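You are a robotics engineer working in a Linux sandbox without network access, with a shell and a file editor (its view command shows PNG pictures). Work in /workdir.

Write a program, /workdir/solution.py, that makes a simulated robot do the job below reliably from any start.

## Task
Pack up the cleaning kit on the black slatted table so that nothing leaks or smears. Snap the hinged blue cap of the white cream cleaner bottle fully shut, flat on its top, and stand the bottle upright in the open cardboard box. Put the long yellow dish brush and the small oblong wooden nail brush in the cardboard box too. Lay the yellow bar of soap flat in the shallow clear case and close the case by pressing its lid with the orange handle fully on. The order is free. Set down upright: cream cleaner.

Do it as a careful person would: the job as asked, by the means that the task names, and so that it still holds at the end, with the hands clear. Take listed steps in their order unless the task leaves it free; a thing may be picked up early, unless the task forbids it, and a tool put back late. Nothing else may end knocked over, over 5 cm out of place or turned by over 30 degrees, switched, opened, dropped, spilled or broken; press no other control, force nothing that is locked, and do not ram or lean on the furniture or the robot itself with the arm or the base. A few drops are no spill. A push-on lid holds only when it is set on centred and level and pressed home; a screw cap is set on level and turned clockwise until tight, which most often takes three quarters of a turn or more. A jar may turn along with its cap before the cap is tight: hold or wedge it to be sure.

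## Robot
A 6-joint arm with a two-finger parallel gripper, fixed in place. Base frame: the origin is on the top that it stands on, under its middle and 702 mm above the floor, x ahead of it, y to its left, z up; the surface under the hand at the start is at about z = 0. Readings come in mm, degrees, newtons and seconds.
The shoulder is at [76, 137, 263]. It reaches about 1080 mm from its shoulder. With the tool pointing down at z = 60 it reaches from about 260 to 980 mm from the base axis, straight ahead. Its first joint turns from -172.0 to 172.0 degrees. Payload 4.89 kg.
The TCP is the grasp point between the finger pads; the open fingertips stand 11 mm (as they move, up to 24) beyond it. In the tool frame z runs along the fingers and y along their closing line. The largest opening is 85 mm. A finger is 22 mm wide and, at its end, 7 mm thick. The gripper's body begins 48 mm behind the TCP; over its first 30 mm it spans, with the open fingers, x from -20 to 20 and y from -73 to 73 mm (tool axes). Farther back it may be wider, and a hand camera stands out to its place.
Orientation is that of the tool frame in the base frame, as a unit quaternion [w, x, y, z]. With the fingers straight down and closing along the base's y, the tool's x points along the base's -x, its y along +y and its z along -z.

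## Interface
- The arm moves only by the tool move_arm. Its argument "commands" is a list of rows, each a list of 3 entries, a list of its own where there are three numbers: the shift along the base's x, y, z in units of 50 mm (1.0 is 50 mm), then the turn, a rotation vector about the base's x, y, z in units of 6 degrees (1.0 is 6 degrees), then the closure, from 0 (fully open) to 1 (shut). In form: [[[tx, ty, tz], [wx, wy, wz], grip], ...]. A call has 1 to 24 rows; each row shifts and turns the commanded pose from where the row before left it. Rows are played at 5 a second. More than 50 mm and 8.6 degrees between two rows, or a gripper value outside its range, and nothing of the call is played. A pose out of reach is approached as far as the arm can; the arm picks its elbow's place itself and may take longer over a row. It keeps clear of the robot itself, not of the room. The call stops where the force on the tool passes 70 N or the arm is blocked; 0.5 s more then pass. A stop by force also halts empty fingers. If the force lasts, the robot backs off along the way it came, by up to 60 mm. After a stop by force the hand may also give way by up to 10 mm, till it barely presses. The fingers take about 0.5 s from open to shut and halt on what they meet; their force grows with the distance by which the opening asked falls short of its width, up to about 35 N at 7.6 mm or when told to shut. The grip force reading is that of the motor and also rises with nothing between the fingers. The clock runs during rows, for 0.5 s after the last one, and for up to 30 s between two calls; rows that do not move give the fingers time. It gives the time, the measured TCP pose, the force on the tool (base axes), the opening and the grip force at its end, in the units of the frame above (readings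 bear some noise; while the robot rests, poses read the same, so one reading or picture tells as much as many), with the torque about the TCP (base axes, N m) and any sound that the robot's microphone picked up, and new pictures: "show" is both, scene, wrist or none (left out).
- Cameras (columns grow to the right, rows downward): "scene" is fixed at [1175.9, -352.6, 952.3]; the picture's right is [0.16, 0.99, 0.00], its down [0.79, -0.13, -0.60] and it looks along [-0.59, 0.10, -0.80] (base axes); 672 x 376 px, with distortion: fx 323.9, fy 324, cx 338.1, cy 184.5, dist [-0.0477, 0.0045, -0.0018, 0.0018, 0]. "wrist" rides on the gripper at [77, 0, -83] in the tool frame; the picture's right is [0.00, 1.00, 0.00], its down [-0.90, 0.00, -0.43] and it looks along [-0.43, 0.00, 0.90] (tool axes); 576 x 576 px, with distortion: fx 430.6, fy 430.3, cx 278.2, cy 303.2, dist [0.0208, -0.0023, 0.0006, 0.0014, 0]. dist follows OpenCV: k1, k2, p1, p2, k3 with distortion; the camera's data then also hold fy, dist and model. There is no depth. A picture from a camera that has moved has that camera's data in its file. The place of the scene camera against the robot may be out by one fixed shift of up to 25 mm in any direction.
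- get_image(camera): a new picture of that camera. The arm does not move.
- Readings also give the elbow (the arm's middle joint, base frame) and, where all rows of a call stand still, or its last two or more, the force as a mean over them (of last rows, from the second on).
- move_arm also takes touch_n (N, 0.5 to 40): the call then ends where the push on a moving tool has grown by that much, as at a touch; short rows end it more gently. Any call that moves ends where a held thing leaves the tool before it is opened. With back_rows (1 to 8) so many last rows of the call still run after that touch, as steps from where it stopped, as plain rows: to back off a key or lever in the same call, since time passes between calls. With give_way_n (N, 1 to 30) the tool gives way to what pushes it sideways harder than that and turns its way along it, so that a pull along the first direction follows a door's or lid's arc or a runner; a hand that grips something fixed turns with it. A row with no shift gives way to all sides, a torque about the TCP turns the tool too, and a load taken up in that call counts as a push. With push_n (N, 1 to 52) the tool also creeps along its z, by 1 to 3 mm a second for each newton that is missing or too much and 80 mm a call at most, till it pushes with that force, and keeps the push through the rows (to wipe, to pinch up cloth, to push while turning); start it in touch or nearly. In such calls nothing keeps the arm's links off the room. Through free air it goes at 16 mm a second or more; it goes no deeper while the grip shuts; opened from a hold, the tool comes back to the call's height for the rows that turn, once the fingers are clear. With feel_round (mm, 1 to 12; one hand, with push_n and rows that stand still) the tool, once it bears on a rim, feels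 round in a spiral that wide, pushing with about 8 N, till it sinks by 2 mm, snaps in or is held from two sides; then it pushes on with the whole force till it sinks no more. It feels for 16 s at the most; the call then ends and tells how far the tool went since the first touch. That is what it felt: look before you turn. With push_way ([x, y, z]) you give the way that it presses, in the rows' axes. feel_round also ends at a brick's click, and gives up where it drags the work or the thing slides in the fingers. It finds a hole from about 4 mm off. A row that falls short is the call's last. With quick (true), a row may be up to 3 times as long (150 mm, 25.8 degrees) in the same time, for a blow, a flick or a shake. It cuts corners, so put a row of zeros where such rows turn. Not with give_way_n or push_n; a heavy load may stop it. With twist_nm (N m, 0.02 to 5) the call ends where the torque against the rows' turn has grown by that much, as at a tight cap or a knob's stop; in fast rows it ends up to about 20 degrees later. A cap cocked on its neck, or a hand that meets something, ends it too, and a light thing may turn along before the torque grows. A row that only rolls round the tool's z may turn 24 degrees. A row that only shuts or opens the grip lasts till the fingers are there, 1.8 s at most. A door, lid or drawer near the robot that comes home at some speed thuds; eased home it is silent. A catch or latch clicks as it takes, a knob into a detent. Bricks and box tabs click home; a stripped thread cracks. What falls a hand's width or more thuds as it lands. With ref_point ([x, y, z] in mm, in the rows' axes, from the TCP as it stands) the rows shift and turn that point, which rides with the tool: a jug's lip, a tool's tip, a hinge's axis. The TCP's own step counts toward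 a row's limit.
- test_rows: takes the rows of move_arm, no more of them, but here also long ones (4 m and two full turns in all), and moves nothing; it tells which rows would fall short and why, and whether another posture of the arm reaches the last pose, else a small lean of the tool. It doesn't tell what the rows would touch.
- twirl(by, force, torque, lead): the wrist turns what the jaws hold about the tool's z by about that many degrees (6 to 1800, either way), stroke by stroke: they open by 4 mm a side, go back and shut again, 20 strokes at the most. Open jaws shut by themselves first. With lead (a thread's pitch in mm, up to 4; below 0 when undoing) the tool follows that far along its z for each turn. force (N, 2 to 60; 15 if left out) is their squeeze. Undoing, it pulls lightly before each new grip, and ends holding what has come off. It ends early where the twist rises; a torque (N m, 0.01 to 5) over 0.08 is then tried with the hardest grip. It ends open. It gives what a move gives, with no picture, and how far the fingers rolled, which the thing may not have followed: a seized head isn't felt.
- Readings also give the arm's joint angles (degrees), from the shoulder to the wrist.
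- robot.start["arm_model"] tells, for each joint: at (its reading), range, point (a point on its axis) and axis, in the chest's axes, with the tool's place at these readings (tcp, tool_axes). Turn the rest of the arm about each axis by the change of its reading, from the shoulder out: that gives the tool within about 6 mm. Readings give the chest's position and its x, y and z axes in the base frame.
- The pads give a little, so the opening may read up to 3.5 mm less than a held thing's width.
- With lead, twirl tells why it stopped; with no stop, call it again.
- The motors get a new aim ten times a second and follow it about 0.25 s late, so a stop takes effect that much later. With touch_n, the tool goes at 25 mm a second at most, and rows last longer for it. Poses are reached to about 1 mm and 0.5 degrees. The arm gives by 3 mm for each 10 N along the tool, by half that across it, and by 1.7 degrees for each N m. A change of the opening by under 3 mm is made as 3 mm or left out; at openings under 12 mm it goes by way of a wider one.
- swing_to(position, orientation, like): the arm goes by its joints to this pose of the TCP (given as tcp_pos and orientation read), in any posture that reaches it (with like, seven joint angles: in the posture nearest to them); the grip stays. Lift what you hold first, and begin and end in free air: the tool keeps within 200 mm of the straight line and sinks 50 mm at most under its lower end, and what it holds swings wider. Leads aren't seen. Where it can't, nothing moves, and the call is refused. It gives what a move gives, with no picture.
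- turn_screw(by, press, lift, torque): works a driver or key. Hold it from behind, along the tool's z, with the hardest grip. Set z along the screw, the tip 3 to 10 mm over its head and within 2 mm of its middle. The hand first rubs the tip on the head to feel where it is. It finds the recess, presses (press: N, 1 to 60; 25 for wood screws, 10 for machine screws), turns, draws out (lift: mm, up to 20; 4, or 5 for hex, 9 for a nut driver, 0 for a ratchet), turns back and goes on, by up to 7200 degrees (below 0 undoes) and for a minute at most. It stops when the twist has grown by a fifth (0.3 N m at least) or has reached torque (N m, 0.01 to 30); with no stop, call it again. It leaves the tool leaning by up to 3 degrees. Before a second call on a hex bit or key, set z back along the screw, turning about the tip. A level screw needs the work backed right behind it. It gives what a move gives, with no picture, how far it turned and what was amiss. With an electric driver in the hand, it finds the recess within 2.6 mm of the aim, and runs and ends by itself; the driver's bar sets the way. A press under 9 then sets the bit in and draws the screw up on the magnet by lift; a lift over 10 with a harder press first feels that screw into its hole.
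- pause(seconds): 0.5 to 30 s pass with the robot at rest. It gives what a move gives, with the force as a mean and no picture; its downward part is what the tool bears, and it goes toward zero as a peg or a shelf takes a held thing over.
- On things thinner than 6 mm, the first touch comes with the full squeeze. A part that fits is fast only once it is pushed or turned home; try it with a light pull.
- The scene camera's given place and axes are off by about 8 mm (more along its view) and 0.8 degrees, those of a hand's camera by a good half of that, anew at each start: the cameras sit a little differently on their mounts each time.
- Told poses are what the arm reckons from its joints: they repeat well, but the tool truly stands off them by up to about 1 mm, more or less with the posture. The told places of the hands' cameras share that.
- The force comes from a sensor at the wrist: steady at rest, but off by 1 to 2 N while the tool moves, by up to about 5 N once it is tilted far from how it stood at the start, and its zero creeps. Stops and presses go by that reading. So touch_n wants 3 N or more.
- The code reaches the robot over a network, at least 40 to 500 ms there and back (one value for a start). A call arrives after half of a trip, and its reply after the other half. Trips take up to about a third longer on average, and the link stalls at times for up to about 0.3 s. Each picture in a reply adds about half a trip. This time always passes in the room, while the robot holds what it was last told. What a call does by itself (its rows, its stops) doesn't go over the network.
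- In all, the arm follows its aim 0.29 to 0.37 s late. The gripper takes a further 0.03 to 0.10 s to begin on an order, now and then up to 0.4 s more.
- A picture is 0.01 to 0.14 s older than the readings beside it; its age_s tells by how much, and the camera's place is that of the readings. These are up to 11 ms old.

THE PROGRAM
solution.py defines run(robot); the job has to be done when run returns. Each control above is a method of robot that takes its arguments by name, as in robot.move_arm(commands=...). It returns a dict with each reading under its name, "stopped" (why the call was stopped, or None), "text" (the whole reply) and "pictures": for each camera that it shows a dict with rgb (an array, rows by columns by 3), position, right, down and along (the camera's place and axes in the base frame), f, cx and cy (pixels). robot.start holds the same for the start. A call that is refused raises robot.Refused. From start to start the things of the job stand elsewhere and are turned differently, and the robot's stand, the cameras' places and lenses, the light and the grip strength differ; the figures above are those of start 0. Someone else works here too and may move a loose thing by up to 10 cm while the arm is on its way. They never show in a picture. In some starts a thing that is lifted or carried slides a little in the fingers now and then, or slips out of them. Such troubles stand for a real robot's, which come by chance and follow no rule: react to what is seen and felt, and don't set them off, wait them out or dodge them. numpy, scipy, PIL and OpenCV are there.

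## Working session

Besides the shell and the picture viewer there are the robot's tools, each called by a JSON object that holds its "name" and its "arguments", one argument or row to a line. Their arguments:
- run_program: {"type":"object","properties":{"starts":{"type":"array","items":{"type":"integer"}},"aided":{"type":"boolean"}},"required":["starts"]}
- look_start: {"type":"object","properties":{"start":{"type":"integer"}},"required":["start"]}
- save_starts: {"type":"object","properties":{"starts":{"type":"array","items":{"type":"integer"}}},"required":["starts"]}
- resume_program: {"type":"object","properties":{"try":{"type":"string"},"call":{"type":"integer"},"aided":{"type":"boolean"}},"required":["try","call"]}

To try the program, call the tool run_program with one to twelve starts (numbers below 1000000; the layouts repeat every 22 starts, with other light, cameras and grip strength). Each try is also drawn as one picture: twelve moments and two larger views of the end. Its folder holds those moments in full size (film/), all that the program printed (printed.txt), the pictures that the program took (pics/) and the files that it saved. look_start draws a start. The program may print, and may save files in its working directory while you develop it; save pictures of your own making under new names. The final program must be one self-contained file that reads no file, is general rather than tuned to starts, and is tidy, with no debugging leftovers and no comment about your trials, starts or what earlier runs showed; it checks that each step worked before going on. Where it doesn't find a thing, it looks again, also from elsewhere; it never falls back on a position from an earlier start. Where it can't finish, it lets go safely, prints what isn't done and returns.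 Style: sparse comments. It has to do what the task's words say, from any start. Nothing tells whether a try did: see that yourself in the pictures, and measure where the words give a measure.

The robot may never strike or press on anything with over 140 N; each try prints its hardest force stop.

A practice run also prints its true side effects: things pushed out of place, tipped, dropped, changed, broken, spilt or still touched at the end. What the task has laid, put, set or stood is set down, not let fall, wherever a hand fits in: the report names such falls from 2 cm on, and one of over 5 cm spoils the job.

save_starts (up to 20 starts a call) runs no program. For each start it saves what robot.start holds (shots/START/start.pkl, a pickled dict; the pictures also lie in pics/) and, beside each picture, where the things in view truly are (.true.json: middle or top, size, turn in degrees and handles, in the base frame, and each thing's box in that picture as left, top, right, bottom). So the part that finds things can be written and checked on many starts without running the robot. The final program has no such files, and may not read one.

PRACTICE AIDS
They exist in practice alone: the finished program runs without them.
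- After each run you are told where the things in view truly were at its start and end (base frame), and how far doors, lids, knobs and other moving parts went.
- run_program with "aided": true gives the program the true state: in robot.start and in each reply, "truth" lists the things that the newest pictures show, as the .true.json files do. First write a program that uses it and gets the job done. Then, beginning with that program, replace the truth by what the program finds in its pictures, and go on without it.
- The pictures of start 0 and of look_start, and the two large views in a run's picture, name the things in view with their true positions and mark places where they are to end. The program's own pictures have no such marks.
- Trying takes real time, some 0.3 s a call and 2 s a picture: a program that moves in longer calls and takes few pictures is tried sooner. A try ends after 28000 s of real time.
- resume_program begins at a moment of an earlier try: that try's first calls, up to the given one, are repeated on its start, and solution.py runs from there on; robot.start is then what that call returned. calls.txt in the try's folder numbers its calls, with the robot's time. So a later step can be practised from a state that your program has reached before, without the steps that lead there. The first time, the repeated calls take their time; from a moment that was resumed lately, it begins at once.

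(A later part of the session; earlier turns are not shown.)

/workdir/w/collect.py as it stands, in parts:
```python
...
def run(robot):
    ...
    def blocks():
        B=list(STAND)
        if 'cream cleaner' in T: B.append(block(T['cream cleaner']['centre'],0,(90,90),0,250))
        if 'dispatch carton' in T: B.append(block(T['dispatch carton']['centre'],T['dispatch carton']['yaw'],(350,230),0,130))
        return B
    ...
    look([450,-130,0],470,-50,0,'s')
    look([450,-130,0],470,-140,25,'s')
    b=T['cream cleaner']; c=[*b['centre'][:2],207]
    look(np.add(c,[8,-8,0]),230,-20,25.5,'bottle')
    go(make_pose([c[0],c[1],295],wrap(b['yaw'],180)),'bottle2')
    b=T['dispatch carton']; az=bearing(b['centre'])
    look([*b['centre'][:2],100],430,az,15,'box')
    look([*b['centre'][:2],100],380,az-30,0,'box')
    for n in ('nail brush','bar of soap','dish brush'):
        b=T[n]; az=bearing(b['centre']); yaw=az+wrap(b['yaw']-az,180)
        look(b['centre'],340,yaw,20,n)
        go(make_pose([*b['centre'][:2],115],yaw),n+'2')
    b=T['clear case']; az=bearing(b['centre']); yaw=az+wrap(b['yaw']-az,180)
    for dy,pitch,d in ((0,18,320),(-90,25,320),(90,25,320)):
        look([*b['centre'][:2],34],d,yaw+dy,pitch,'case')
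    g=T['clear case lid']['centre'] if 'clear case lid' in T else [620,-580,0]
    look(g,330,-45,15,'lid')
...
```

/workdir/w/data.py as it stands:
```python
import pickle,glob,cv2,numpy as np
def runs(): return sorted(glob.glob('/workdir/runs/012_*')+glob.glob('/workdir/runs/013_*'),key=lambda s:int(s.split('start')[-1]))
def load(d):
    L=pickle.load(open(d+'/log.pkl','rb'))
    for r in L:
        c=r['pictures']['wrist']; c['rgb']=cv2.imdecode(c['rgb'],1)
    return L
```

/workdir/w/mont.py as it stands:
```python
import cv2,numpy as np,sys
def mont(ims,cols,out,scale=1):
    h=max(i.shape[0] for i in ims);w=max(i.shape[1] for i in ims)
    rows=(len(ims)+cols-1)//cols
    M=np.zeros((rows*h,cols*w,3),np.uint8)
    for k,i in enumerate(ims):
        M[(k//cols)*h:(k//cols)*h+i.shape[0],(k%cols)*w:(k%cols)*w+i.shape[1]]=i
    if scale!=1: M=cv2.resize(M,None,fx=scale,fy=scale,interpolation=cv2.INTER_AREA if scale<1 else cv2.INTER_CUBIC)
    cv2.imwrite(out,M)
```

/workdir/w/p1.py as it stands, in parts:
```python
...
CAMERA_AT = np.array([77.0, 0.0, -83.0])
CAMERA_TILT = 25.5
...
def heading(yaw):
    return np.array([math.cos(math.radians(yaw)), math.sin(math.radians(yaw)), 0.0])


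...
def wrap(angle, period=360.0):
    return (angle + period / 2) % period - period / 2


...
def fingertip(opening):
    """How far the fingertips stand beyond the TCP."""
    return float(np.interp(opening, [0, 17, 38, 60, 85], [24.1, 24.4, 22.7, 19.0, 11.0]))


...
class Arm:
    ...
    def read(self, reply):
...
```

View /workdir/w/a.png

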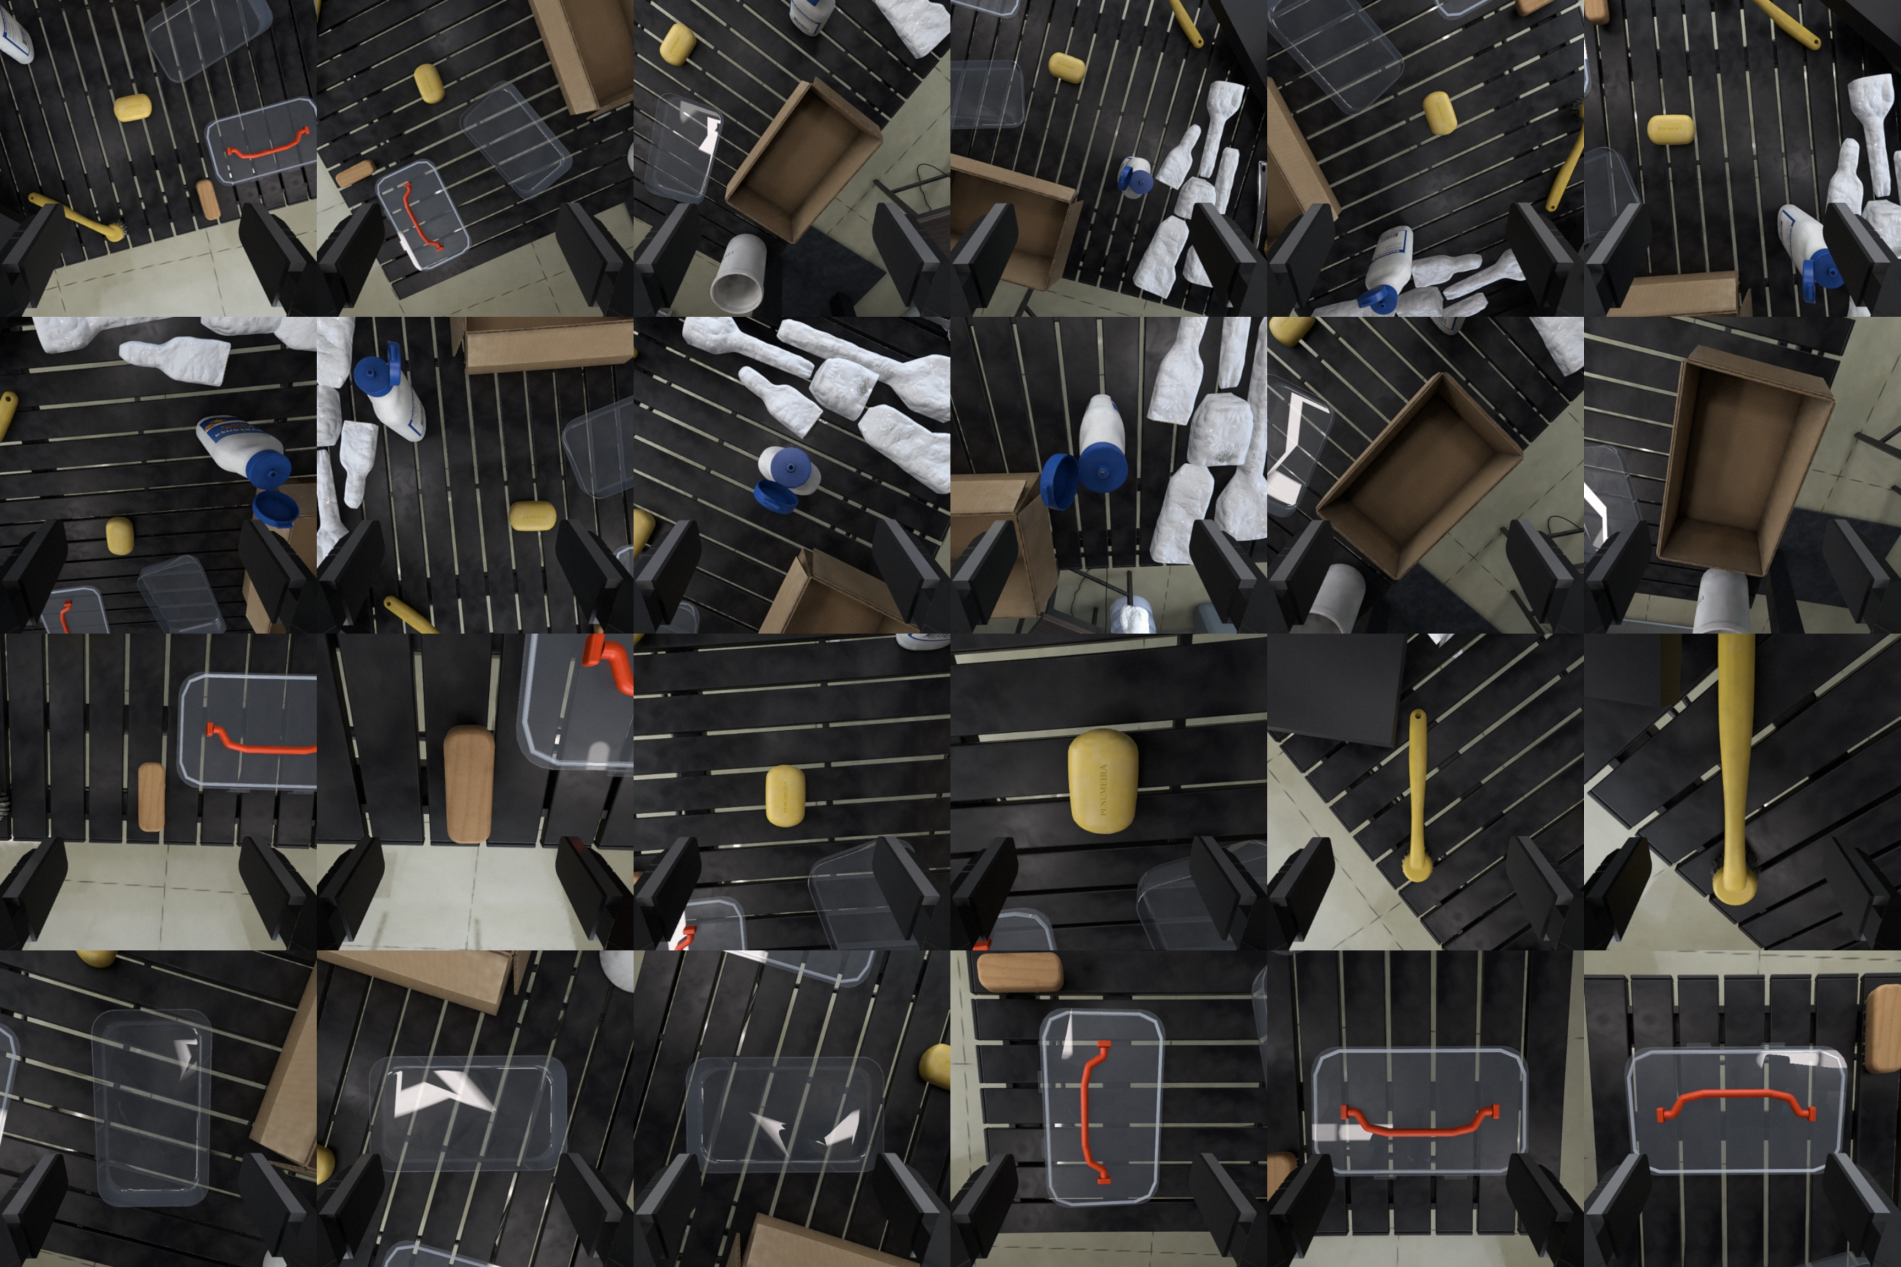

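```bash
cd /workdir/w && cat > p2.py <<'EOF'

# ---------------------------------------------------------------- camera

class View:
    """A wrist picture. `mount` corrects the camera's told place and is shared by all views."""

    def __init__(self, reply, mount):
        picture = reply["pictures"]["wrist"]
        self.mount = mount
        self.told_at = np.array(picture["position"], float)
        self.told_axes = Rotation.from_matrix(np.array([picture[k] for k in ("right", "down", "along")]).T).as_matrix()
        self.focal = np.array([picture["f"], picture.get("fy", picture["f"])], float)
        self.middle = np.array([picture["cx"], picture["cy"]], float)
        lens = np.array([[self.focal[0], 0, self.middle[0]], [0, self.focal[1], self.middle[1]], [0, 0, 1]])
        rgb = np.ascontiguousarray(picture["rgb"], np.uint8)
        maps = cv2.initUndistortRectifyMap(lens, np.array(picture.get("dist", np.zeros(5)), float), None, lens,
                                           rgb.shape[1::-1], cv2.CV_32FC1)
        self.rgb = cv2.remap(rgb, *maps, cv2.INTER_CUBIC, borderMode=cv2.BORDER_REPLICATE)
        self.free = self.beside_fingers(reply["opening"])

    def beside_fingers(self, opening):
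        free = np.ones(self.rgb.shape[:2], np.uint8)
        half, tip, tilt = opening / 2, fingertip(opening), math.radians(CAMERA_TILT)
        axes = np.array([[0, 1, 0], [-math.cos(tilt), 0, -math.sin(tilt)], [-math.sin(tilt), 0, math.cos(tilt)]]).T
        for side in (-1, 1):
            corners = [[x, side * y, z] for x in (-16, 16)
                       for y, z in ((half - 5, tip + 5), (half + 13, tip + 5), (half - 5, tip - 60), (half + 24, tip - 60))]
            q = (np.array(corners) - CAMERA_AT) @ axes
            cv2.fillConvexPoly(free, cv2.convexHull((q[:, :2] / q[:, 2:] * self.focal + self.middle).astype(np.int32)), 0)
        return free > 0

    @property
    def at(self):
        return self.told_at + self.told_axes @ self.mount[:3]

    @property
    def axes(self):
        return self.told_axes @ Rotation.from_rotvec(self.mount[3:], degrees=True).as_matrix()

    def project(self, points):
        q = (np.asarray(points, float) - self.at) @ self.axes
        return q[..., :2] / np.maximum(q[..., 2:], 1.0) * self.focal + self.middle

    def sight(self, pixels):
        """Lines of sight in the camera's own axes."""
        flat = (np.asarray(pixels, float) - self.middle) / self.focal
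        return np.concatenate([flat, np.ones(flat.shape[:-1] + (1,))], -1)

    def on_level(self, pixels, z):
        rays = self.sight(pixels) @ self.axes.T
        return self.at + rays * ((z - self.at[2]) / np.minimum(rays[..., 2], -1e-3))[..., None]

    def sample(self, image, points):
        """The image's values where the points appear, and whether they are in sight."""
        pixels = self.project(points).astype(np.float32)
        flat = pixels.reshape(-1, pixels.shape[-2], 2) if pixels.ndim > 1 else pixels.reshape(1, 1, 2)
        values = cv2.remap(image, flat, None, cv2.INTER_LINEAR)
        seen = cv2.remap(self.free.astype(np.uint8) * 255, flat, None, cv2.INTER_LINEAR) == 255
        return values.reshape(pixels.shape[:-1] + image.shape[2:]), seen.reshape(pixels.shape[:-1])
EOF
cat > t_cal.py <<'EOF'
exec(open('p1.py').read()); exec(open('p2.py').read())
from data import *; from mont import mont
import time,sys
def feats(v):
    g=cv2.cvtColor(v.rgb,cv2.COLOR_RGB2GRAY)
    g=(255*(g/255.)**0.7).astype(np.uint8)
    k,d=cv2.SIFT_create(nfeatures=1500,contrastThreshold=0.015,enable_precise_upscale=True).detectAndCompute(g,v.free.astype(np.uint8))
    d=np.sqrt(d/np.maximum(d.sum(1,keepdims=True),1))
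    return np.array([p.pt for p in k]),d.astype(np.float32),np.array([p.size for p in k])
def meet(pa,ra,pb,rb):
    n=np.cross(ra,rb); s=np.linalg.norm(n,axis=-1); n=n/s[...,None]
    d=pb-pa
    ta=(np.cross(d,rb)*n).sum(-1)/s; tb=(np.cross(d,ra)*n).sum(-1)/s
    return (d*n).sum(-1),ta,tb
def matches(V):
    F=[feats(v) for v in V]; out=[]
    for i,j in itertools.combinations(range(len(V)),2):
        a,b=V[i],V[j]
        if np.linalg.norm(a.at-b.at)<60: continue
        S=F[i][1]@F[j][1].T
        D=np.sqrt(np.maximum(2-2*S,0))
        m=D.argmin(1); two=np.partition(D,1,axis=1)[:,:2]
        ok=(two[:,0]<0.8*two[:,1])&(D.argmin(0)[m]==np.arange(len(m)))
        sa,sb=a.sight(F[i][0][ok]),b.sight(F[j][0][m[ok]])
        miss,ta,tb=meet(a.at,sa@a.axes.T,b.at,sb@b.axes.T)
        z=a.at[2]+ta*(sa@a.axes.T)[:,2]
        good=(abs(miss)<20+0.02*ta)&(ta>80)&(tb>80)&(z>-800)&(z<280)
        for q in np.flatnonzero(good): out.append((i,j,*sa[q],*sb[q],F[i][2][ok][q],z[q],ta[q],tb[q]))
    return np.array(out)
def solve(V,M):
    i,j=M[:,0].astype(int),M[:,1].astype(int)
    P=np.array([v.told_at for v in V]); A=np.array([v.told_axes for v in V])
    sig=np.hypot(0.4,0.5*np.hypot(M[:,10],M[:,11])/430*np.maximum(1,M[:,8]/4))
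    def res(m):
        R=Rotation.from_rotvec(m[3:],degrees=True).as_matrix()
        p=P+A@m[:3]; AR=A@R
        miss,_,_=meet(p[i],np.einsum('nij,nj->ni',AR[i],M[:,2:5]),p[j],np.einsum('nij,nj->ni',AR[j],M[:,5:8]))
        return miss/sig
    m=np.zeros(6)
    for sc in (6,3,1.5,1):
        def f(m):
            r=res(m); return np.concatenate([np.sign(r)*sc*np.sqrt(np.log1p((r/sc)**2)),m/[3,3,3,.3,.3,.3]])
        s=least_squares(f,m,x_scale=[1,1,1,.1,.1,.1]); m=s.x
    r=res(m)
    return m,(abs(r)<2).sum(),np.sqrt(np.diag(np.linalg.inv(s.jac.T@s.jac))),np.median(abs(r))
if __name__=='__main__':
  np.set_printoptions(precision=2,suppress=True,linewidth=150)
  import pickle; out={}
  for d in runs():
    L=load(d); mount=np.zeros(6)
    V=[View(r,mount) for r in L]
    t=time.time()
    M=matches(V); 
    for name,sel in (('all',np.ones(len(M),bool)),('s8',M[:,1]<8),('s4',M[:,1]<4),('s5',M[:,1]<5),('rest',M[:,0]>=8)):
        m,n,sd,med=solve(V,M[sel]); print(d[-7:],name,sel.sum(),n,m,sd,round(med,2))
        if name=='all': out[d]=m
  pickle.dump(out,open('mounts.pkl','wb'))
EOF
time python t_cal.py
```

```text
_start1 all 2519 1666 [ 2.38 -0.48  6.57  0.34  0.32  0.23] [0.1  0.13 0.25 0.01 0.01 0.01] 0.87
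_start1 s8 843 667 [ 2.41 -0.22  5.05  0.37  0.32  0.22] [0.31 0.26 0.89 0.03 0.03 0.03] 0.47
_start1 s4 109 71 [ 0.97 -2.62  1.49  0.25  0.48 -0.1 ] [1.39 1.43 2.57 0.11 0.12 0.26] 1.08
_start1 s5 246 176 [-0.06 -0.73  0.48  0.32  0.56  0.1 ] [1.15 0.67 2.42 0.06 0.11 0.09] 0.74
_start1 rest 371 175 [ 1.94 -0.86  6.89  0.3   0.37  0.18] [0.25 0.41 0.73 0.05 0.04 0.03] 2.27
_start2 all 2627 1708 [-0.7   4.15  2.64 -0.06  0.49  0.11] [0.1  0.11 0.21 0.01 0.01 0.01] 0.88
_start2 s8 645 432 [-0.18  5.21  2.85  0.03  0.48  0.03] [0.32 0.3  0.84 0.03 0.03 0.03] 0.85
_start2 s4 105 61 [ 0.5   3.02  1.    0.    0.38 -0.2 ] [1.76 1.36 2.43 0.11 0.16 0.24] 0.99
_start2 s5 203 127 [0.7  6.15 3.92 0.1  0.33 0.15] [1.07 1.06 1.78 0.09 0.11 0.11] 0.88
_start2 rest 563 337 [-0.95  4.05  2.85 -0.06  0.51  0.14] [0.23 0.22 0.52 0.03 0.03 0.02] 1.08
_start3 all 2947 1866 [-0.06 -0.91 -5.5  -0.31 -0.02 -0.42] [0.1  0.11 0.3  0.01 0.01 0.01] 0.98
_start3 s8 832 589 [-0.4  -0.25 -5.2  -0.23  0.03 -0.48] [0.34 0.29 0.81 0.03 0.04 0.03] 0.73
_start3 s4 116 73 [-1.16  0.49 -1.   -0.25  0.04 -0.17] [1.43 1.42 2.46 0.12 0.12 0.25] 0.9
_start3 s5 267 175 [ 2.17 -1.12 -2.06 -0.27 -0.26 -0.38] [0.71 0.89 2.04 0.08 0.07 0.11] 0.98
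_start3 rest 507 256 [-0.43 -0.97 -6.26 -0.33  0.02 -0.41] [0.24 0.36 0.66 0.05 0.04 0.03] 1.99
_start5 all 2638 1779 [ 3.08 -3.73 -1.1  -0.16  0.11  0.32] [0.12 0.12 0.38 0.01 0.01 0.01] 0.83
_start5 s8 683 507 [ 3.07 -3.17  0.78 -0.07  0.11  0.31] [0.37 0.35 0.89 0.04 0.04 0.03] 0.67
_start5 s4 99 77 [ 3.13 -4.12  0.52 -0.03  0.11  0.  ] [1.8  1.28 2.72 0.1  0.17 0.28] 0.56
_start5 s5 240 173 [ 2.32 -1.89  2.71  0.1   0.25  0.05] [0.83 0.87 1.92 0.08 0.08 0.12] 0.73
_start5 rest 463 222 [ 3.31 -4.26 -1.02 -0.22  0.08  0.25] [0.21 0.38 0.9  0.05 0.03 0.03] 2.2
_start8 all 2673 1764 [ 1.01 -1.21  8.99 -0.12 -0.25  0.06] [0.1  0.12 0.29 0.01 0.01 0.01] 0.9
_start8 s8 700 478 [ 1.56 -0.74  8.33 -0.08 -0.31  0.09] [0.3  0.29 0.91 0.03 0.03 0.03] 0.72
_start8 s4 113 73 [-0.68 -2.38  3.01 -0.11 -0.06 -0.28] [1.4  1.28 2.48 0.1  0.13 0.28] 1.14
_start8 s5 268 182 [ 1.86 -0.25  5.27 -0.07 -0.33  0.08] [0.71 0.75 2.07 0.07 0.07 0.11] 0.83
_start8 rest 457 285 [ 1.26 -0.75  8.53 -0.07 -0.26  0.03] [0.22 0.29 0.53 0.04 0.03 0.02] 1.03
_start9 all 1861 1086 [ 4.37 -0.15 -7.66  0.65  0.24  0.03] [0.14 0.14 0.35 0.01 0.02 0.02] 1.41
_start9 s8 570 391 [ 4.94 -0.04 -6.42  0.66  0.18  0.05] [0.36 0.38 0.95 0.04 0.04 0.04] 0.95
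_start9 s4 66 39 [ 1.51 -4.22 -0.89  0.44  0.41  0.11] [1.83 1.31 2.8  0.1  0.16 0.28] 0.99
_start9 s5 158 106 [ 5.57 -1.64 -2.41  0.58  0.11  0.03] [0.86 0.87 2.07 0.07 0.08 0.12] 1.09
_start9 rest 394 180 [ 4.61 -1.01 -5.68  0.61  0.21  0.02] [0.2  0.28 0.78 0.03 0.03 0.03] 2.43
start11 all 2158 1364 [-1.84 -6.1  -7.12  0.46 -0.39 -0.27] [0.14 0.16 0.32 0.02 0.02 0.01] 1.09
start11 s8 702 528 [-1.   -5.14 -6.39  0.54 -0.47 -0.3 ] [0.5  0.49 0.91 0.05 0.05 0.03] 0.74
start11 s4 105 80 [-2.5  -3.82 -2.14  0.68 -0.45  0.05] [1.61 1.58 2.36 0.14 0.15 0.25] 0.75
start11 s5 247 190 [ 0.18 -6.56 -3.24  0.41 -0.68 -0.  ] [0.7  0.97 1.87 0.08 0.07 0.09] 0.69
start11 rest 536 278 [-2.53 -5.65 -6.48  0.54 -0.32 -0.27] [0.26 0.29 0.54 0.04 0.03 0.03] 1.85
start13 all 1654 1145 [ 5.02  4.04  0.54  0.05 -0.21 -0.19] [0.17 0.18 0.34 0.02 0.02 0.02] 0.85
start13 s8 584 436 [ 5.5   4.97  0.86  0.12 -0.25 -0.19] [0.39 0.44 0.84 0.05 0.04 0.03] 0.72
start13 s4 111 85 [ 2.34  2.58  0.6  -0.05  0.04 -0.23] [1.43 1.44 2.28 0.12 0.13 0.26] 0.73
start13 s5 222 178 [ 3.04  3.42 -0.07  0.   -0.02 -0.26] [1.1  0.82 1.97 0.08 0.12 0.09] 0.58
start13 rest 259 155 [ 4.09  3.73  1.09  0.03 -0.11 -0.09] [0.45 0.5  0.8  0.03 0.05 0.05] 1.24
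start14 all 2663 1798 [-3.67 -0.42 -3.29 -0.03  0.38 -0.21] [0.14 0.14 0.21 0.01 0.02 0.01] 0.93
start14 s8 770 564 [-2.83  0.55 -1.83  0.06  0.3  -0.2 ] [0.4  0.41 0.9  0.04 0.04 0.03] 0.71
start14 s4 105 73 [ 0.46 -1.15  0.93  0.02 -0.09 -0.14] [1.54 1.71 2.36 0.15 0.14 0.25] 0.77
start14 s5 270 197 [-1.62 -0.02 -0.44 -0.02  0.1   0.07] [0.74 0.92 1.78 0.08 0.07 0.1 ] 0.77
start14 rest 568 298 [-3.28  0.7  -2.81  0.1   0.29 -0.19] [0.34 0.4  0.47 0.05 0.05 0.02] 1.75
start17 all 2222 1398 [ 4.32 -2.96  3.55 -0.29  0.07  0.05] [0.12 0.13 0.24 0.01 0.01 0.01] 1.0
start17 s8 741 577 [ 3.68 -1.58  3.83 -0.15  0.15 -0.03] [0.33 0.3  0.81 0.03 0.04 0.03] 0.61
start17 s4 105 74 [ 3.37 -2.23  1.8  -0.18  0.21 -0.14] [1.3  1.35 2.28 0.11 0.12 0.26] 0.77
start17 s5 250 187 [ 3.22 -0.76  2.81 -0.06  0.26 -0.19] [0.63 0.76 1.74 0.06 0.07 0.1 ] 0.75
start17 rest 498 278 [ 4.1  -2.81  3.15 -0.27  0.09  0.09] [0.24 0.31 0.44 0.04 0.03 0.02] 1.27
start18 all 2534 1792 [-6.24  0.44  9.75 -0.16 -0.23 -0.01] [0.11 0.12 0.2  0.01 0.01 0.01] 0.6
start18 s8 893 712 [-5.46  0.66 10.13 -0.13 -0.31  0.05] [0.31 0.27 0.9  0.03 0.03 0.03] 0.4
start18 s4 90 59 [-5.3   0.82  0.55 -0.11 -0.27 -0.23] [1.23 1.17 2.66 0.1  0.12 0.26] 0.73
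start18 s5 250 191 [-4.82  1.67  5.77 -0.11 -0.37  0.1 ] [0.57 0.69 1.82 0.06 0.06 0.12] 0.49
start18 rest 455 292 [-6.05  0.41  9.66 -0.17 -0.27 -0.03] [0.24 0.28 0.52 0.03 0.04 0.04] 0.93
start19 all 1766 1123 [ 1.7   5.25  0.9  -0.33  1.18 -0.19] [0.16 0.16 0.34 0.02 0.02 0.01] 0.87
start19 s8 649 492 [ 2.61  5.34  0.44 -0.32  1.1  -0.2 ] [0.45 0.39 0.88 0.04 0.05 0.03] 0.61
start19 s4 91 68 [ 4.63  5.01 -0.21 -0.36  0.89 -0.14] [1.39 1.31 2.63 0.11 0.13 0.27] 0.72
start19 s5 193 145 [ 4.7   5.51 -0.1  -0.32  0.89 -0.14] [0.92 0.96 1.99 0.07 0.09 0.08] 0.52
start19 rest 388 214 [ 2.15  5.17  0.59 -0.37  1.1  -0.18] [0.38 0.44 0.56 0.05 0.05 0.03] 1.36
real	0m39.408s
user	0m59.480s
sys	0m4.218s
```

```bash
cd /workdir/w && cat > t_col.py <<'EOF'
exec(open('p1.py').read()); exec(open('p2.py').read())
from data import *; import pickle
np.set_printoptions(precision=2,suppress=True,linewidth=200)
Ms=pickle.load(open('mounts.pkl','rb'))
def patch(c,yaw,a,b,z):
    u,v=np.meshgrid(np.linspace(-a,a,15),np.linspace(-b,b,9))
    return np.array([c[0],c[1],z])+u[...,None]*heading(yaw)+v[...,None]*heading(yaw+90)
for d in runs():
    L=load(d); V=[View(r,Ms[d]) for r in L]; T=L[-1]['T']
    px=np.concatenate([v.rgb[::4,::4].reshape(-1,3) for v in V[:8]]).astype(float)
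    g=px.sum(1); lo,hi=np.percentile(g,[15,50]); tb=px[(g>lo)&(g<hi)].mean(0)
    print(d[-7:],'table',tb,tb/tb.mean(),[round(float(np.median(v.rgb))) for v in V])
    for n,(a,b,z) in {'bar of soap':(30,18,28),'nail brush':(35,10,34),'dish brush':(80,4,22),'dispatch carton':(120,60,6),'cream cleaner':(12,12,205)}.items():
        vals=[]
        for v in V[:8]:
            s,ok=v.sample(v.rgb,patch(T[n]['centre'],T[n]['yaw'],a,b,z))
            if ok.all(): vals.append(s.reshape(-1,3))
        if not vals: continue
        vals=np.concatenate(vals).astype(np.float32)/(tb/tb.mean()).astype(np.float32)
        hsv=cv2.cvtColor(vals[None]/255,cv2.COLOR_RGB2HSV)[0]
        print('    %-16s'%n,'H',np.percentile(hsv[:,0],[5,50,95]).round(),'S',np.percentile(hsv[:,1],[5,50,95]),'V',np.percentile(hsv[:,2],[5,50,95]))
EOF
python t_col.py
```

```text
_start1 table [31.32 30.51 30.18] [1.02 0.99 0.98] [45, 42, 45, 50, 39, 37, 37, 40, 43, 41, 39, 37, 32, 37, 35, 33, 36, 41, 43, 47, 47, 49, 53]
    bar of soap      H [45. 47. 49.] S [0.38 0.52 0.59] V [0.55 0.68 0.82]
    nail brush       H [31. 33. 34.] S [0.43 0.45 0.48] V [0.53 0.58 0.67]
    dish brush       H [45. 47. 50.] S [0.45 0.58 0.68] V [0.34 0.61 0.8 ]
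    dispatch carton  H [30. 32. 35.] S [0.45 0.47 0.51] V [0.14 0.26 0.31]
    cream cleaner    H [218. 221. 226.] S [0.35 0.61 0.76] V [0.31 0.43 0.51]
_start2 table [31.34 30.7  31.59] [1.   0.98 1.01] [42, 43, 47, 42, 41, 43, 35, 41, 39, 49, 41, 51, 45, 51, 35, 35, 38, 34, 39, 45, 43, 48, 41, 51]
    bar of soap      H [46. 47. 48.] S [0.4  0.51 0.57] V [0.57 0.7  0.84]
    nail brush       H [32. 34. 35.] S [0.42 0.43 0.45] V [0.6  0.63 0.68]
    dispatch carton  H [31. 33. 36.] S [0.4  0.42 0.46] V [0.2  0.27 0.32]
    cream cleaner    H [218. 219. 224.] S [0.46 0.72 0.8 ] V [0.29 0.39 0.48]
_start3 table [28.65 27.89 29.56] [1.   0.97 1.03] [37, 42, 43, 39, 34, 44, 34, 37, 35, 42, 39, 42, 38, 41, 34, 38, 34, 28, 41, 42, 45, 48, 48, 52]
    bar of soap      H [45. 47. 49.] S [0.44 0.52 0.59] V [0.53 0.62 0.74]
    nail brush       H [32. 33. 34.] S [0.45 0.47 0.5 ] V [0.5  0.57 0.6 ]
    dish brush       H [46. 48. 49.] S [0.51 0.57 0.64] V [0.44 0.64 0.76]
    dispatch carton  H [31. 33. 35.] S [0.42 0.43 0.46] V [0.21 0.27 0.32]
    cream cleaner    H [218. 219. 222.] S [0.48 0.69 0.74] V [0.23 0.34 0.38]
_start5 table [34.67 33.51 32.44] [1.03 1.   0.97] [45, 43, 49, 52, 41, 46, 40, 41, 34, 47, 53, 50, 43, 39, 45, 31, 38, 33, 46, 50, 38, 53, 56, 61]
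    bar of soap      H [46. 47. 48.] S [0.43 0.5  0.57] V [0.6  0.72 0.79]
    nail brush       H [31. 32. 34.] S [0.43 0.45 0.48] V [0.55 0.61 0.69]
    dish brush       H [46. 47. 48.] S [0.56 0.58 0.6 ] V [0.61 0.67 0.75]
    dispatch carton  H [31. 33. 36.] S [0.4  0.42 0.45] V [0.22 0.3  0.38]
    cream cleaner    H [219. 223. 226.] S [0.37 0.54 0.76] V [0.32 0.49 0.64]
_start8 table [44.57 43.16 43.1 ] [1.02 0.99 0.99] [52, 58, 60, 59, 59, 58, 59, 55, 50, 55, 58, 64, 51, 50, 56, 45, 50, 48, 53, 52, 69, 70, 65, 71]
    bar of soap      H [46. 47. 49.] S [0.43 0.51 0.57] V [0.79 0.86 0.94]
    nail brush       H [33. 34. 35.] S [0.39 0.42 0.44] V [0.72 0.78 0.89]
    dispatch carton  H [31. 33. 35.] S [0.4  0.42 0.45] V [0.26 0.37 0.45]
    cream cleaner    H [219. 222. 229.] S [0.26 0.62 0.74] V [0.39 0.6  0.7 ]
_start9 table [27.37 27.72 27.93] [0.99 1.   1.01] [36, 32, 39, 42, 36, 39, 36, 38, 33, 38, 42, 39, 39, 41, 36, 42, 31, 29, 36, 41, 40, 36, 38, 48]
    bar of soap      H [43. 46. 49.] S [0.43 0.53 0.62] V [0.44 0.56 0.68]
    nail brush       H [30. 32. 34.] S [0.41 0.44 0.47] V [0.41 0.55 0.59]
    dish brush       H [46. 48. 50.] S [0.48 0.54 0.65] V [0.5  0.66 0.71]
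    dispatch carton  H [28. 32. 38.] S [0.29 0.47 0.52] V [0.15 0.24 0.41]
    cream cleaner    H [216. 219. 223.] S [0.53 0.7  0.79] V [0.23 0.28 0.36]
start11 table [33.03 34.54 37.32] [0.94 0.99 1.07] [53, 43, 60, 45, 42, 46, 43, 44, 53, 46, 51, 48, 44, 46, 47, 43, 45, 48, 49, 53, 56, 50, 48]
    bar of soap      H [43. 45. 46.] S [0.45 0.53 0.61] V [0.68 0.78 0.88]
    nail brush       H [30. 32. 33.] S [0.44 0.46 0.48] V [0.53 0.68 0.75]
    dish brush       H [45. 46. 47.] S [0.52 0.56 0.59] V [0.83 0.86 0.9 ]
    dispatch carton  H [29. 33. 36.] S [0.33 0.42 0.46] V [0.2  0.32 0.39]
    cream cleaner    H [217. 219. 221.] S [0.6  0.67 0.72] V [0.34 0.43 0.48]
start13 table [34.27 31.5  29.45] [1.08 0.99 0.93] [46, 44, 51, 41, 36, 38, 37, 46, 47, 46, 49, 59, 40, 48, 46, 42, 31, 48, 42]
    bar of soap      H [46. 47. 49.] S [0.43 0.5  0.58] V [0.6  0.67 0.76]
    nail brush       H [34. 35. 36.] S [0.41 0.42 0.45] V [0.62 0.67 0.73]
    dish brush       H [47. 48. 49.] S [0.54 0.57 0.6 ] V [0.61 0.66 0.69]
    dispatch carton  H [32. 34. 37.] S [0.34 0.43 0.46] V [0.2  0.28 0.35]
    cream cleaner    H [219. 221. 224.] S [0.46 0.62 0.74] V [0.33 0.43 0.5 ]
start14 table [27.21 27.56 28.41] [0.98 0.99 1.02] [45, 39, 44, 36, 34, 37, 34, 32, 32, 37, 43, 38, 42, 33, 34, 36, 38, 29, 36, 43, 44, 39, 50]
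    bar of soap      H [44. 45. 46.] S [0.45 0.52 0.59] V [0.56 0.66 0.75]
    nail brush       H [31. 32. 33.] S [0.45 0.47 0.49] V [0.57 0.6  0.64]
    dish brush       H [44. 46. 47.] S [0.53 0.58 0.67] V [0.4  0.64 0.74]
    dispatch carton  H [30. 33. 36.] S [0.37 0.42 0.46] V [0.2  0.26 0.3 ]
    cream cleaner    H [218. 220. 225.] S [0.36 0.67 0.78] V [0.24 0.36 0.48]
start17 table [42.12 41.81 41.75] [1.01 1.   1.  ] [61, 61, 63, 56, 58, 57, 41, 50, 73, 79, 64, 65, 49, 52, 68, 70, 58, 64, 64, 62, 66, 72, 73, 74]
    bar of soap      H [45. 47. 49.] S [0.4  0.5  0.58] V [0.69 0.86 0.94]
    nail brush       H [32. 33. 34.] S [0.4  0.42 0.45] V [0.69 0.8  0.86]
    dish brush       H [47. 49. 55.] S [0.36 0.51 0.57] V [0.78 0.91 0.99]
    dispatch carton  H [31. 32. 35.] S [0.41 0.43 0.46] V [0.18 0.36 0.43]
    cream cleaner    H [218. 219. 220.] S [0.69 0.73 0.78] V [0.37 0.44 0.54]
start18 table [29.07 28.88 30.1 ] [0.99 0.98 1.03] [37, 42, 42, 41, 43, 39, 40, 35, 38, 41, 39, 42, 27, 32, 35, 32, 37, 31, 39, 39, 44, 49, 42, 51]
    bar of soap      H [46. 47. 48.] S [0.45 0.52 0.58] V [0.55 0.65 0.71]
    nail brush       H [32. 33. 34.] S [0.4  0.43 0.46] V [0.57 0.61 0.68]
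    dispatch carton  H [31. 33. 35.] S [0.41 0.43 0.49] V [0.15 0.23 0.3 ]
    cream cleaner    H [218. 220. 222.] S [0.57 0.68 0.77] V [0.28 0.34 0.4 ]
start19 table [28.44 29.75 30.55] [0.96 1.01 1.03] [47, 44, 45, 37, 38, 35, 39, 38, 39, 40, 45, 48, 41, 40, 40, 35, 40, 35, 51, 44, 41, 45, 51]
    bar of soap      H [43. 45. 46.] S [0.44 0.52 0.59] V [0.59 0.69 0.81]
    nail brush       H [30. 31. 32.] S [0.47 0.49 0.51] V [0.56 0.62 0.67]
    dish brush       H [44. 45. 47.] S [0.53 0.6  0.67] V [0.39 0.66 0.75]
    dispatch carton  H [30. 33. 36.] S [0.4  0.44 0.49] V [0.15 0.27 0.35]
    cream cleaner    H [218. 219. 221.] S [0.6  0.69 0.71] V [0.3  0.38 0.41]
```

```bash
cd /workdir/w && python -c "
import cv2,glob
from mont import mont
ims=[cv2.imread(glob.glob(f'/workdir/shots/{i}/pics/*wrist.png')[0]) for i in range(40)]
mont(ims,8,'a.png',0.4)
"
```

```text
(no output)
```

View /workdir/w/a.png

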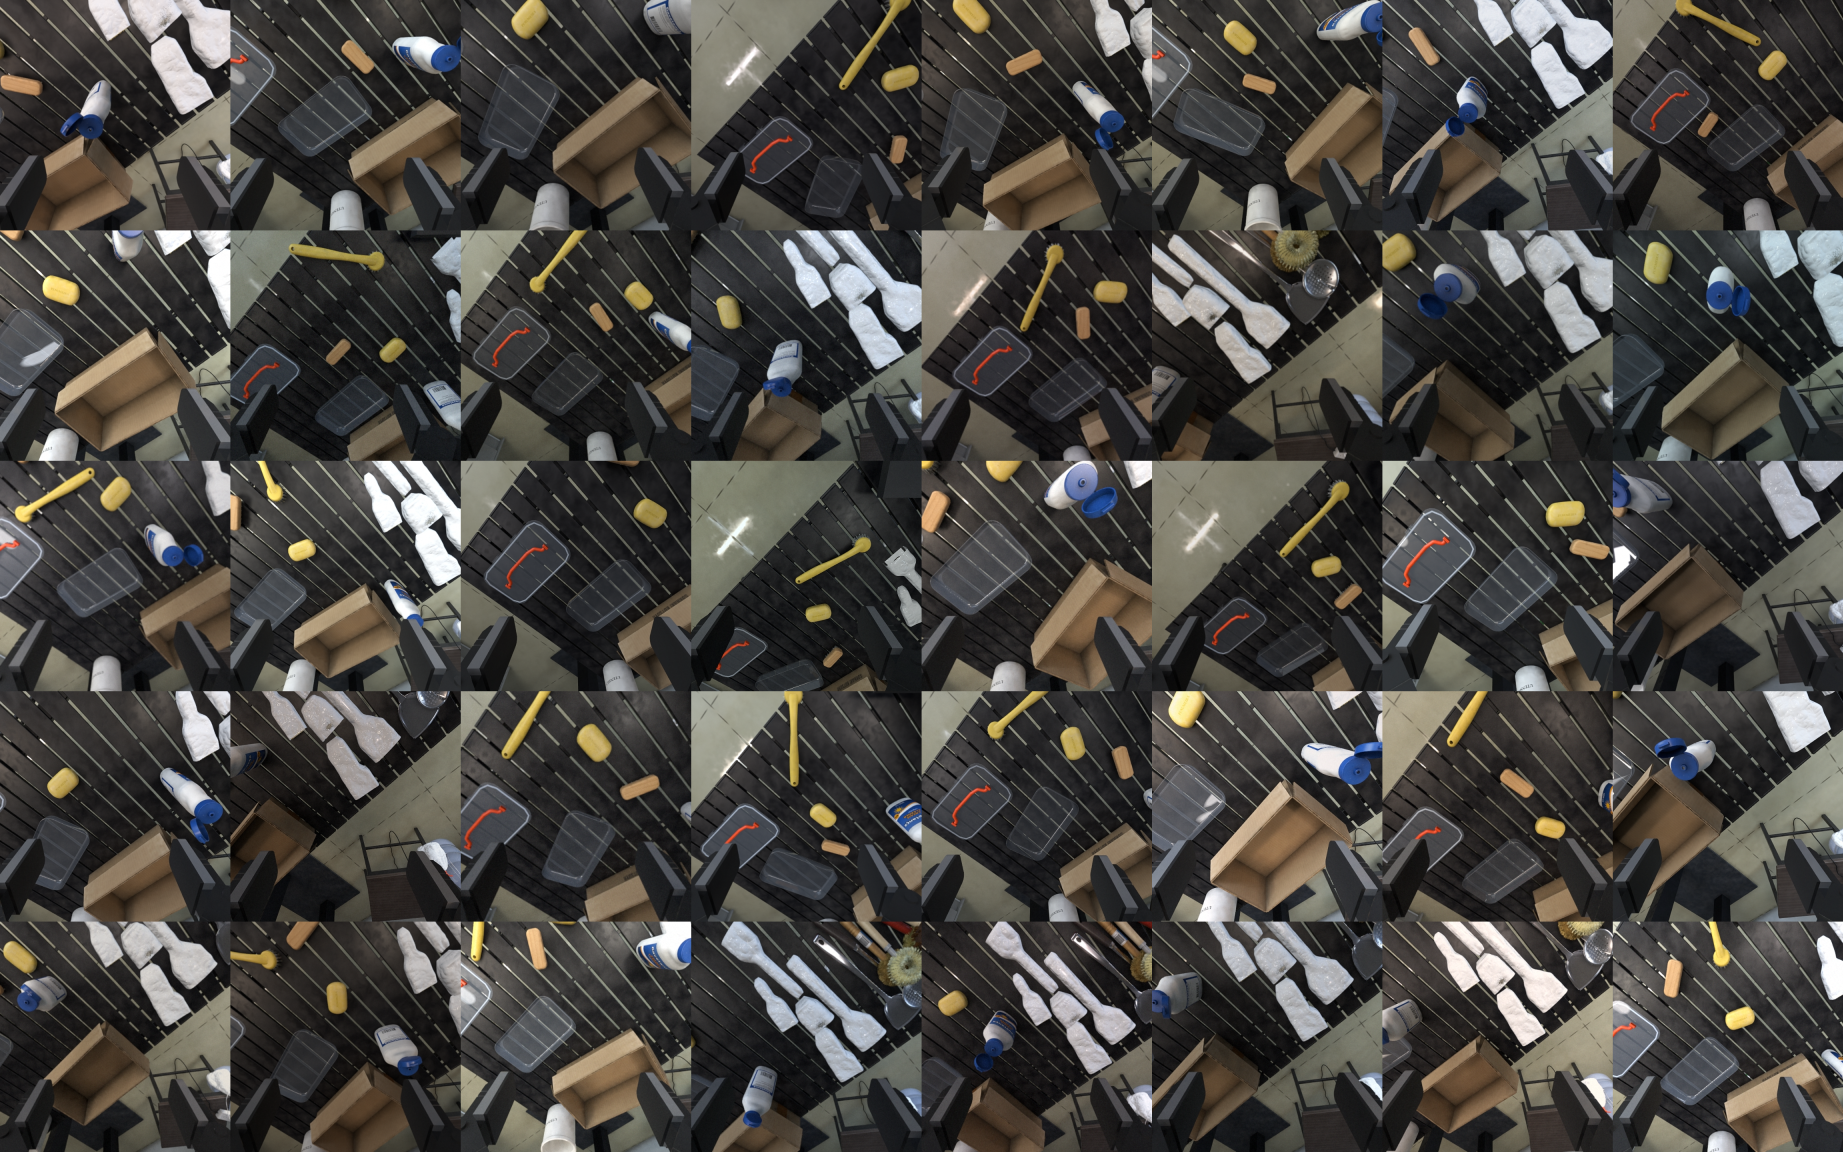

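```bash
cd /workdir/w && cat > t_case0.py <<'EOF'
exec(open('p1.py').read()); exec(open('p2.py').read())
from data import *; import pickle; from mont import mont
Ms=pickle.load(open('mounts.pkl','rb'))
ims=[]
for d in runs()[1:8:2]+[runs()[5]]:
    L=load(d); T=L[-1]['T']; t=T['clear case']
    u,v=np.meshgrid(np.arange(-160,160.1,.6),np.arange(100,-100.1,-.6))
    P=np.array([*t['centre'][:2],34])+u[...,None]*heading(t['yaw'])+v[...,None]*heading(t['yaw']+90)
    rs=[r for r in L if r['tag']=='case'][:2]
    rs=[L[1]]+rs+rs
    for r in rs[:3]:
        V=View(r,Ms[d]); s,ok=V.sample(V.rgb,P)
        s=np.clip(s*2.3,0,255).astype(np.uint8); s[~ok]//=3
        ims.append(s[...,::-1])
mont(ims,3,'a.png')
EOF
python t_case0.py
```

```text
(no output)
```

View /workdir/w/a.png

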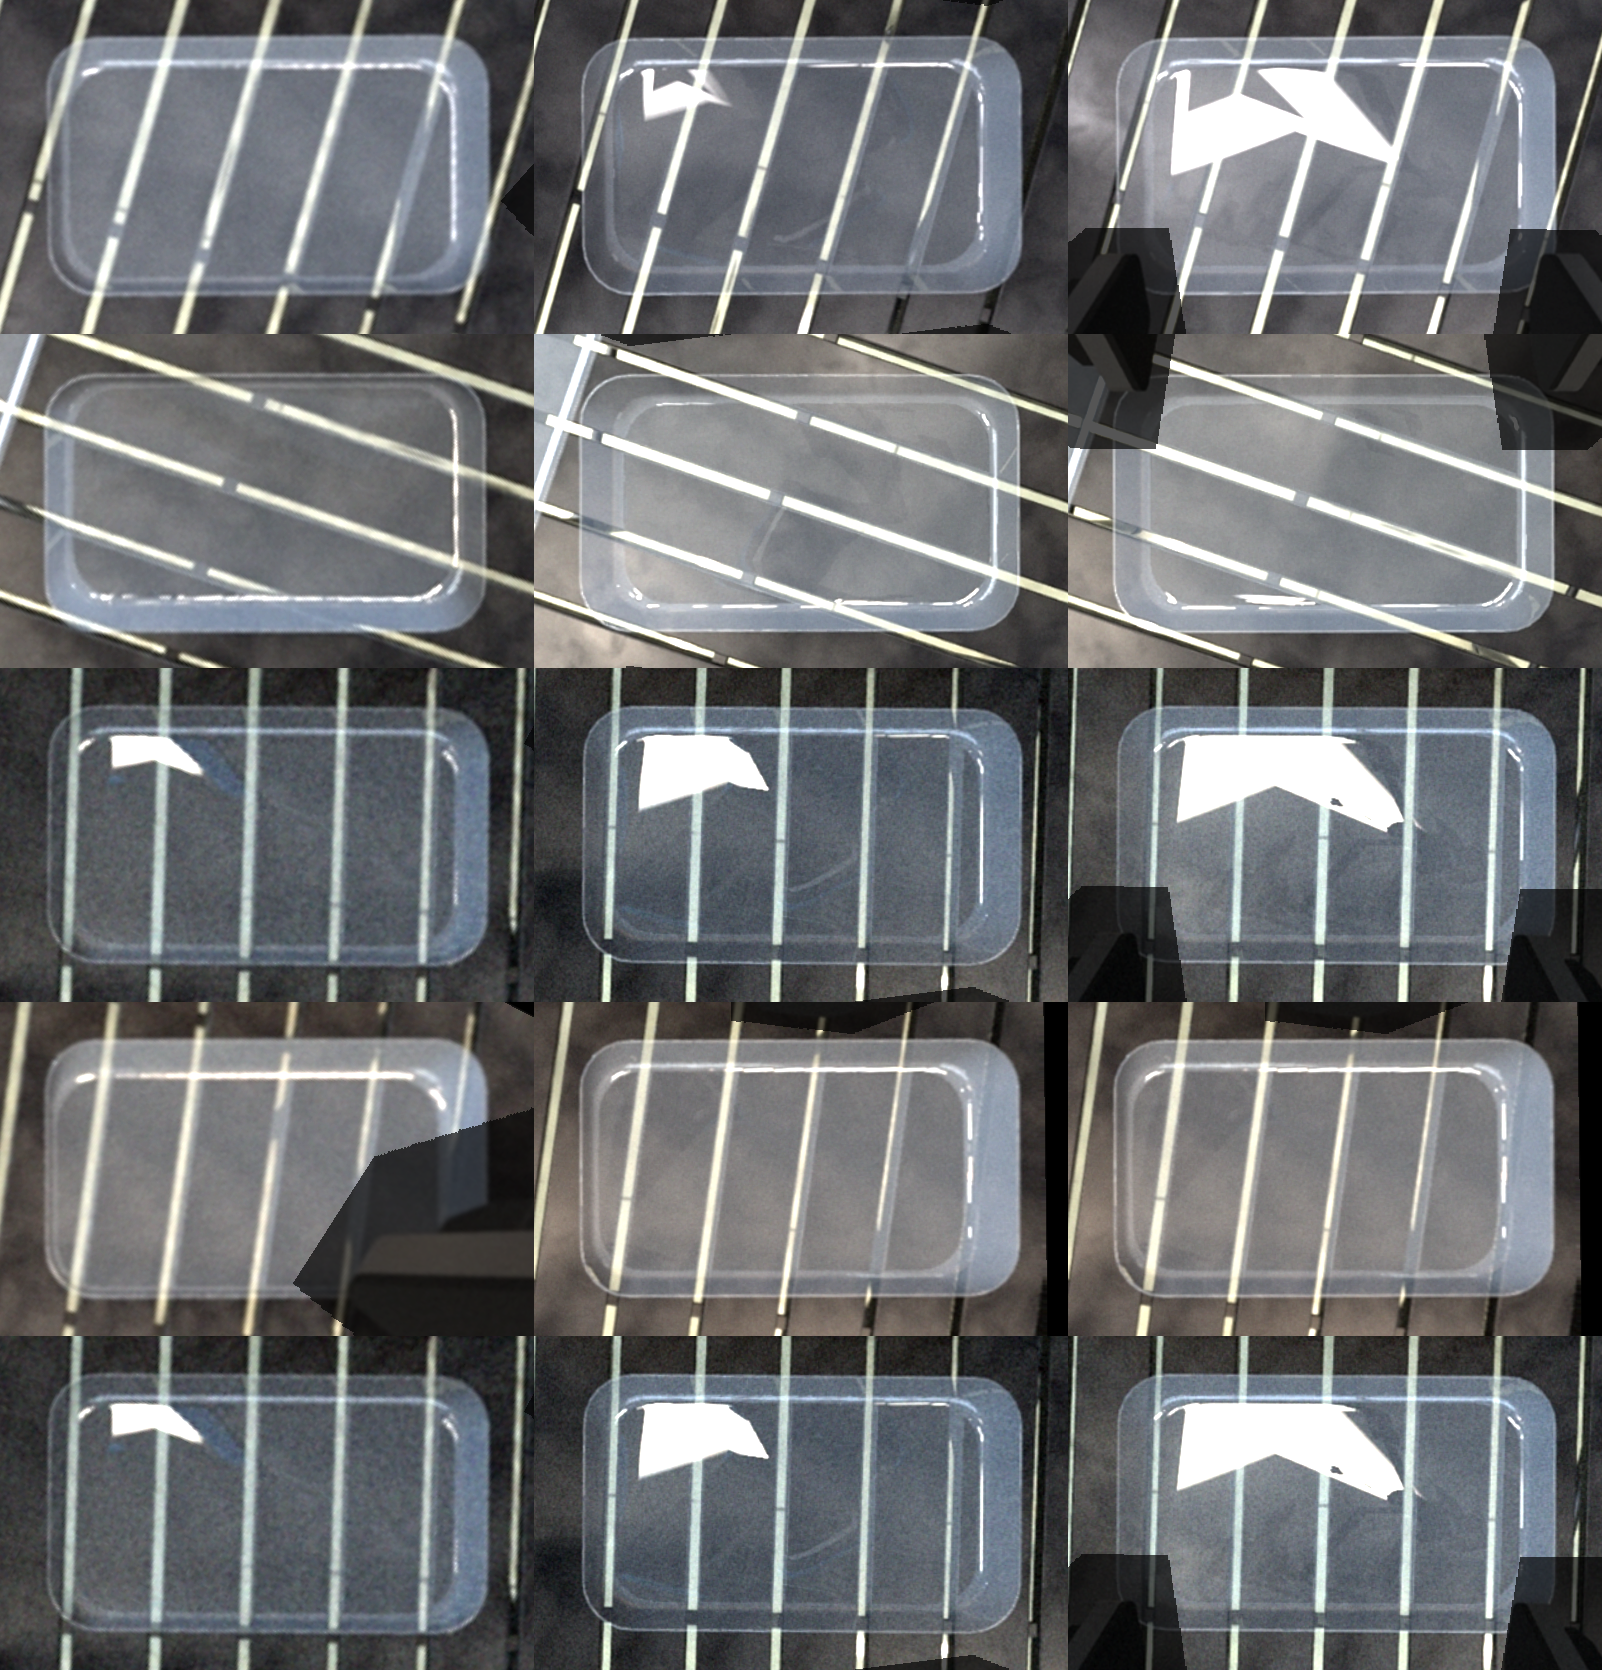

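```bash
cd /workdir/w && cat > t_shape.py <<'EOF'
exec(open('p1.py').read()); exec(open('p2.py').read())
from data import *; import pickle; from mont import mont
Ms=pickle.load(open('mounts.pkl','rb'))
def ortho(r,d,c,yaw,z,a,b,res,gain=1.5,grid=20):
    u,v=np.meshgrid(np.arange(-a,a+.01,res),np.arange(b,-b-.01,-res))
    P=np.array([c[0],c[1],z])+u[...,None]*heading(yaw)+v[...,None]*heading(yaw+90)
    V=View(r,Ms[d]); s,ok=V.sample(V.rgb,P)
    s=np.clip(s*gain,0,255).astype(np.uint8)
    g=(abs(wrap(u,grid))<res*.6)&(abs(wrap(v,grid/4))<res*.6)|(abs(wrap(v,grid))<res*.6)&(abs(wrap(u,grid/4))<res*.6)
    s[g]=(0,255,0); s[(abs(u)<res*.6)|(abs(v)<res*.6)]=(0,255,255)
    return s[...,::-1].copy()
if __name__=='__main__':
  ims=[]
  d=runs()[1]; L=load(d); T=L[-1]['T']
  t=T['clear case lid']; p=T['case handle']['pivot']
  for r in [r for r in L if r['tag']=='lid'][:3:2]: ims.append(ortho(r,d,p,t['yaw'],15,150,100,0.33))
  t=T['dish brush']
  for r in [r for r in L if r['tag'].startswith('dish')][:1]: ims.append(ortho(r,d,t['centre'],t['yaw'],22,150,100,0.33))
  t=T['dispatch carton']
  for r in [r for r in L if r['tag']=='box'][:1]: ims.append(ortho(r,d,t['centre'],t['yaw'],130,210,140,0.462,2))
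  mont(ims,2,'a.png')
EOF
python t_shape.py
```

```text
(no output)
```

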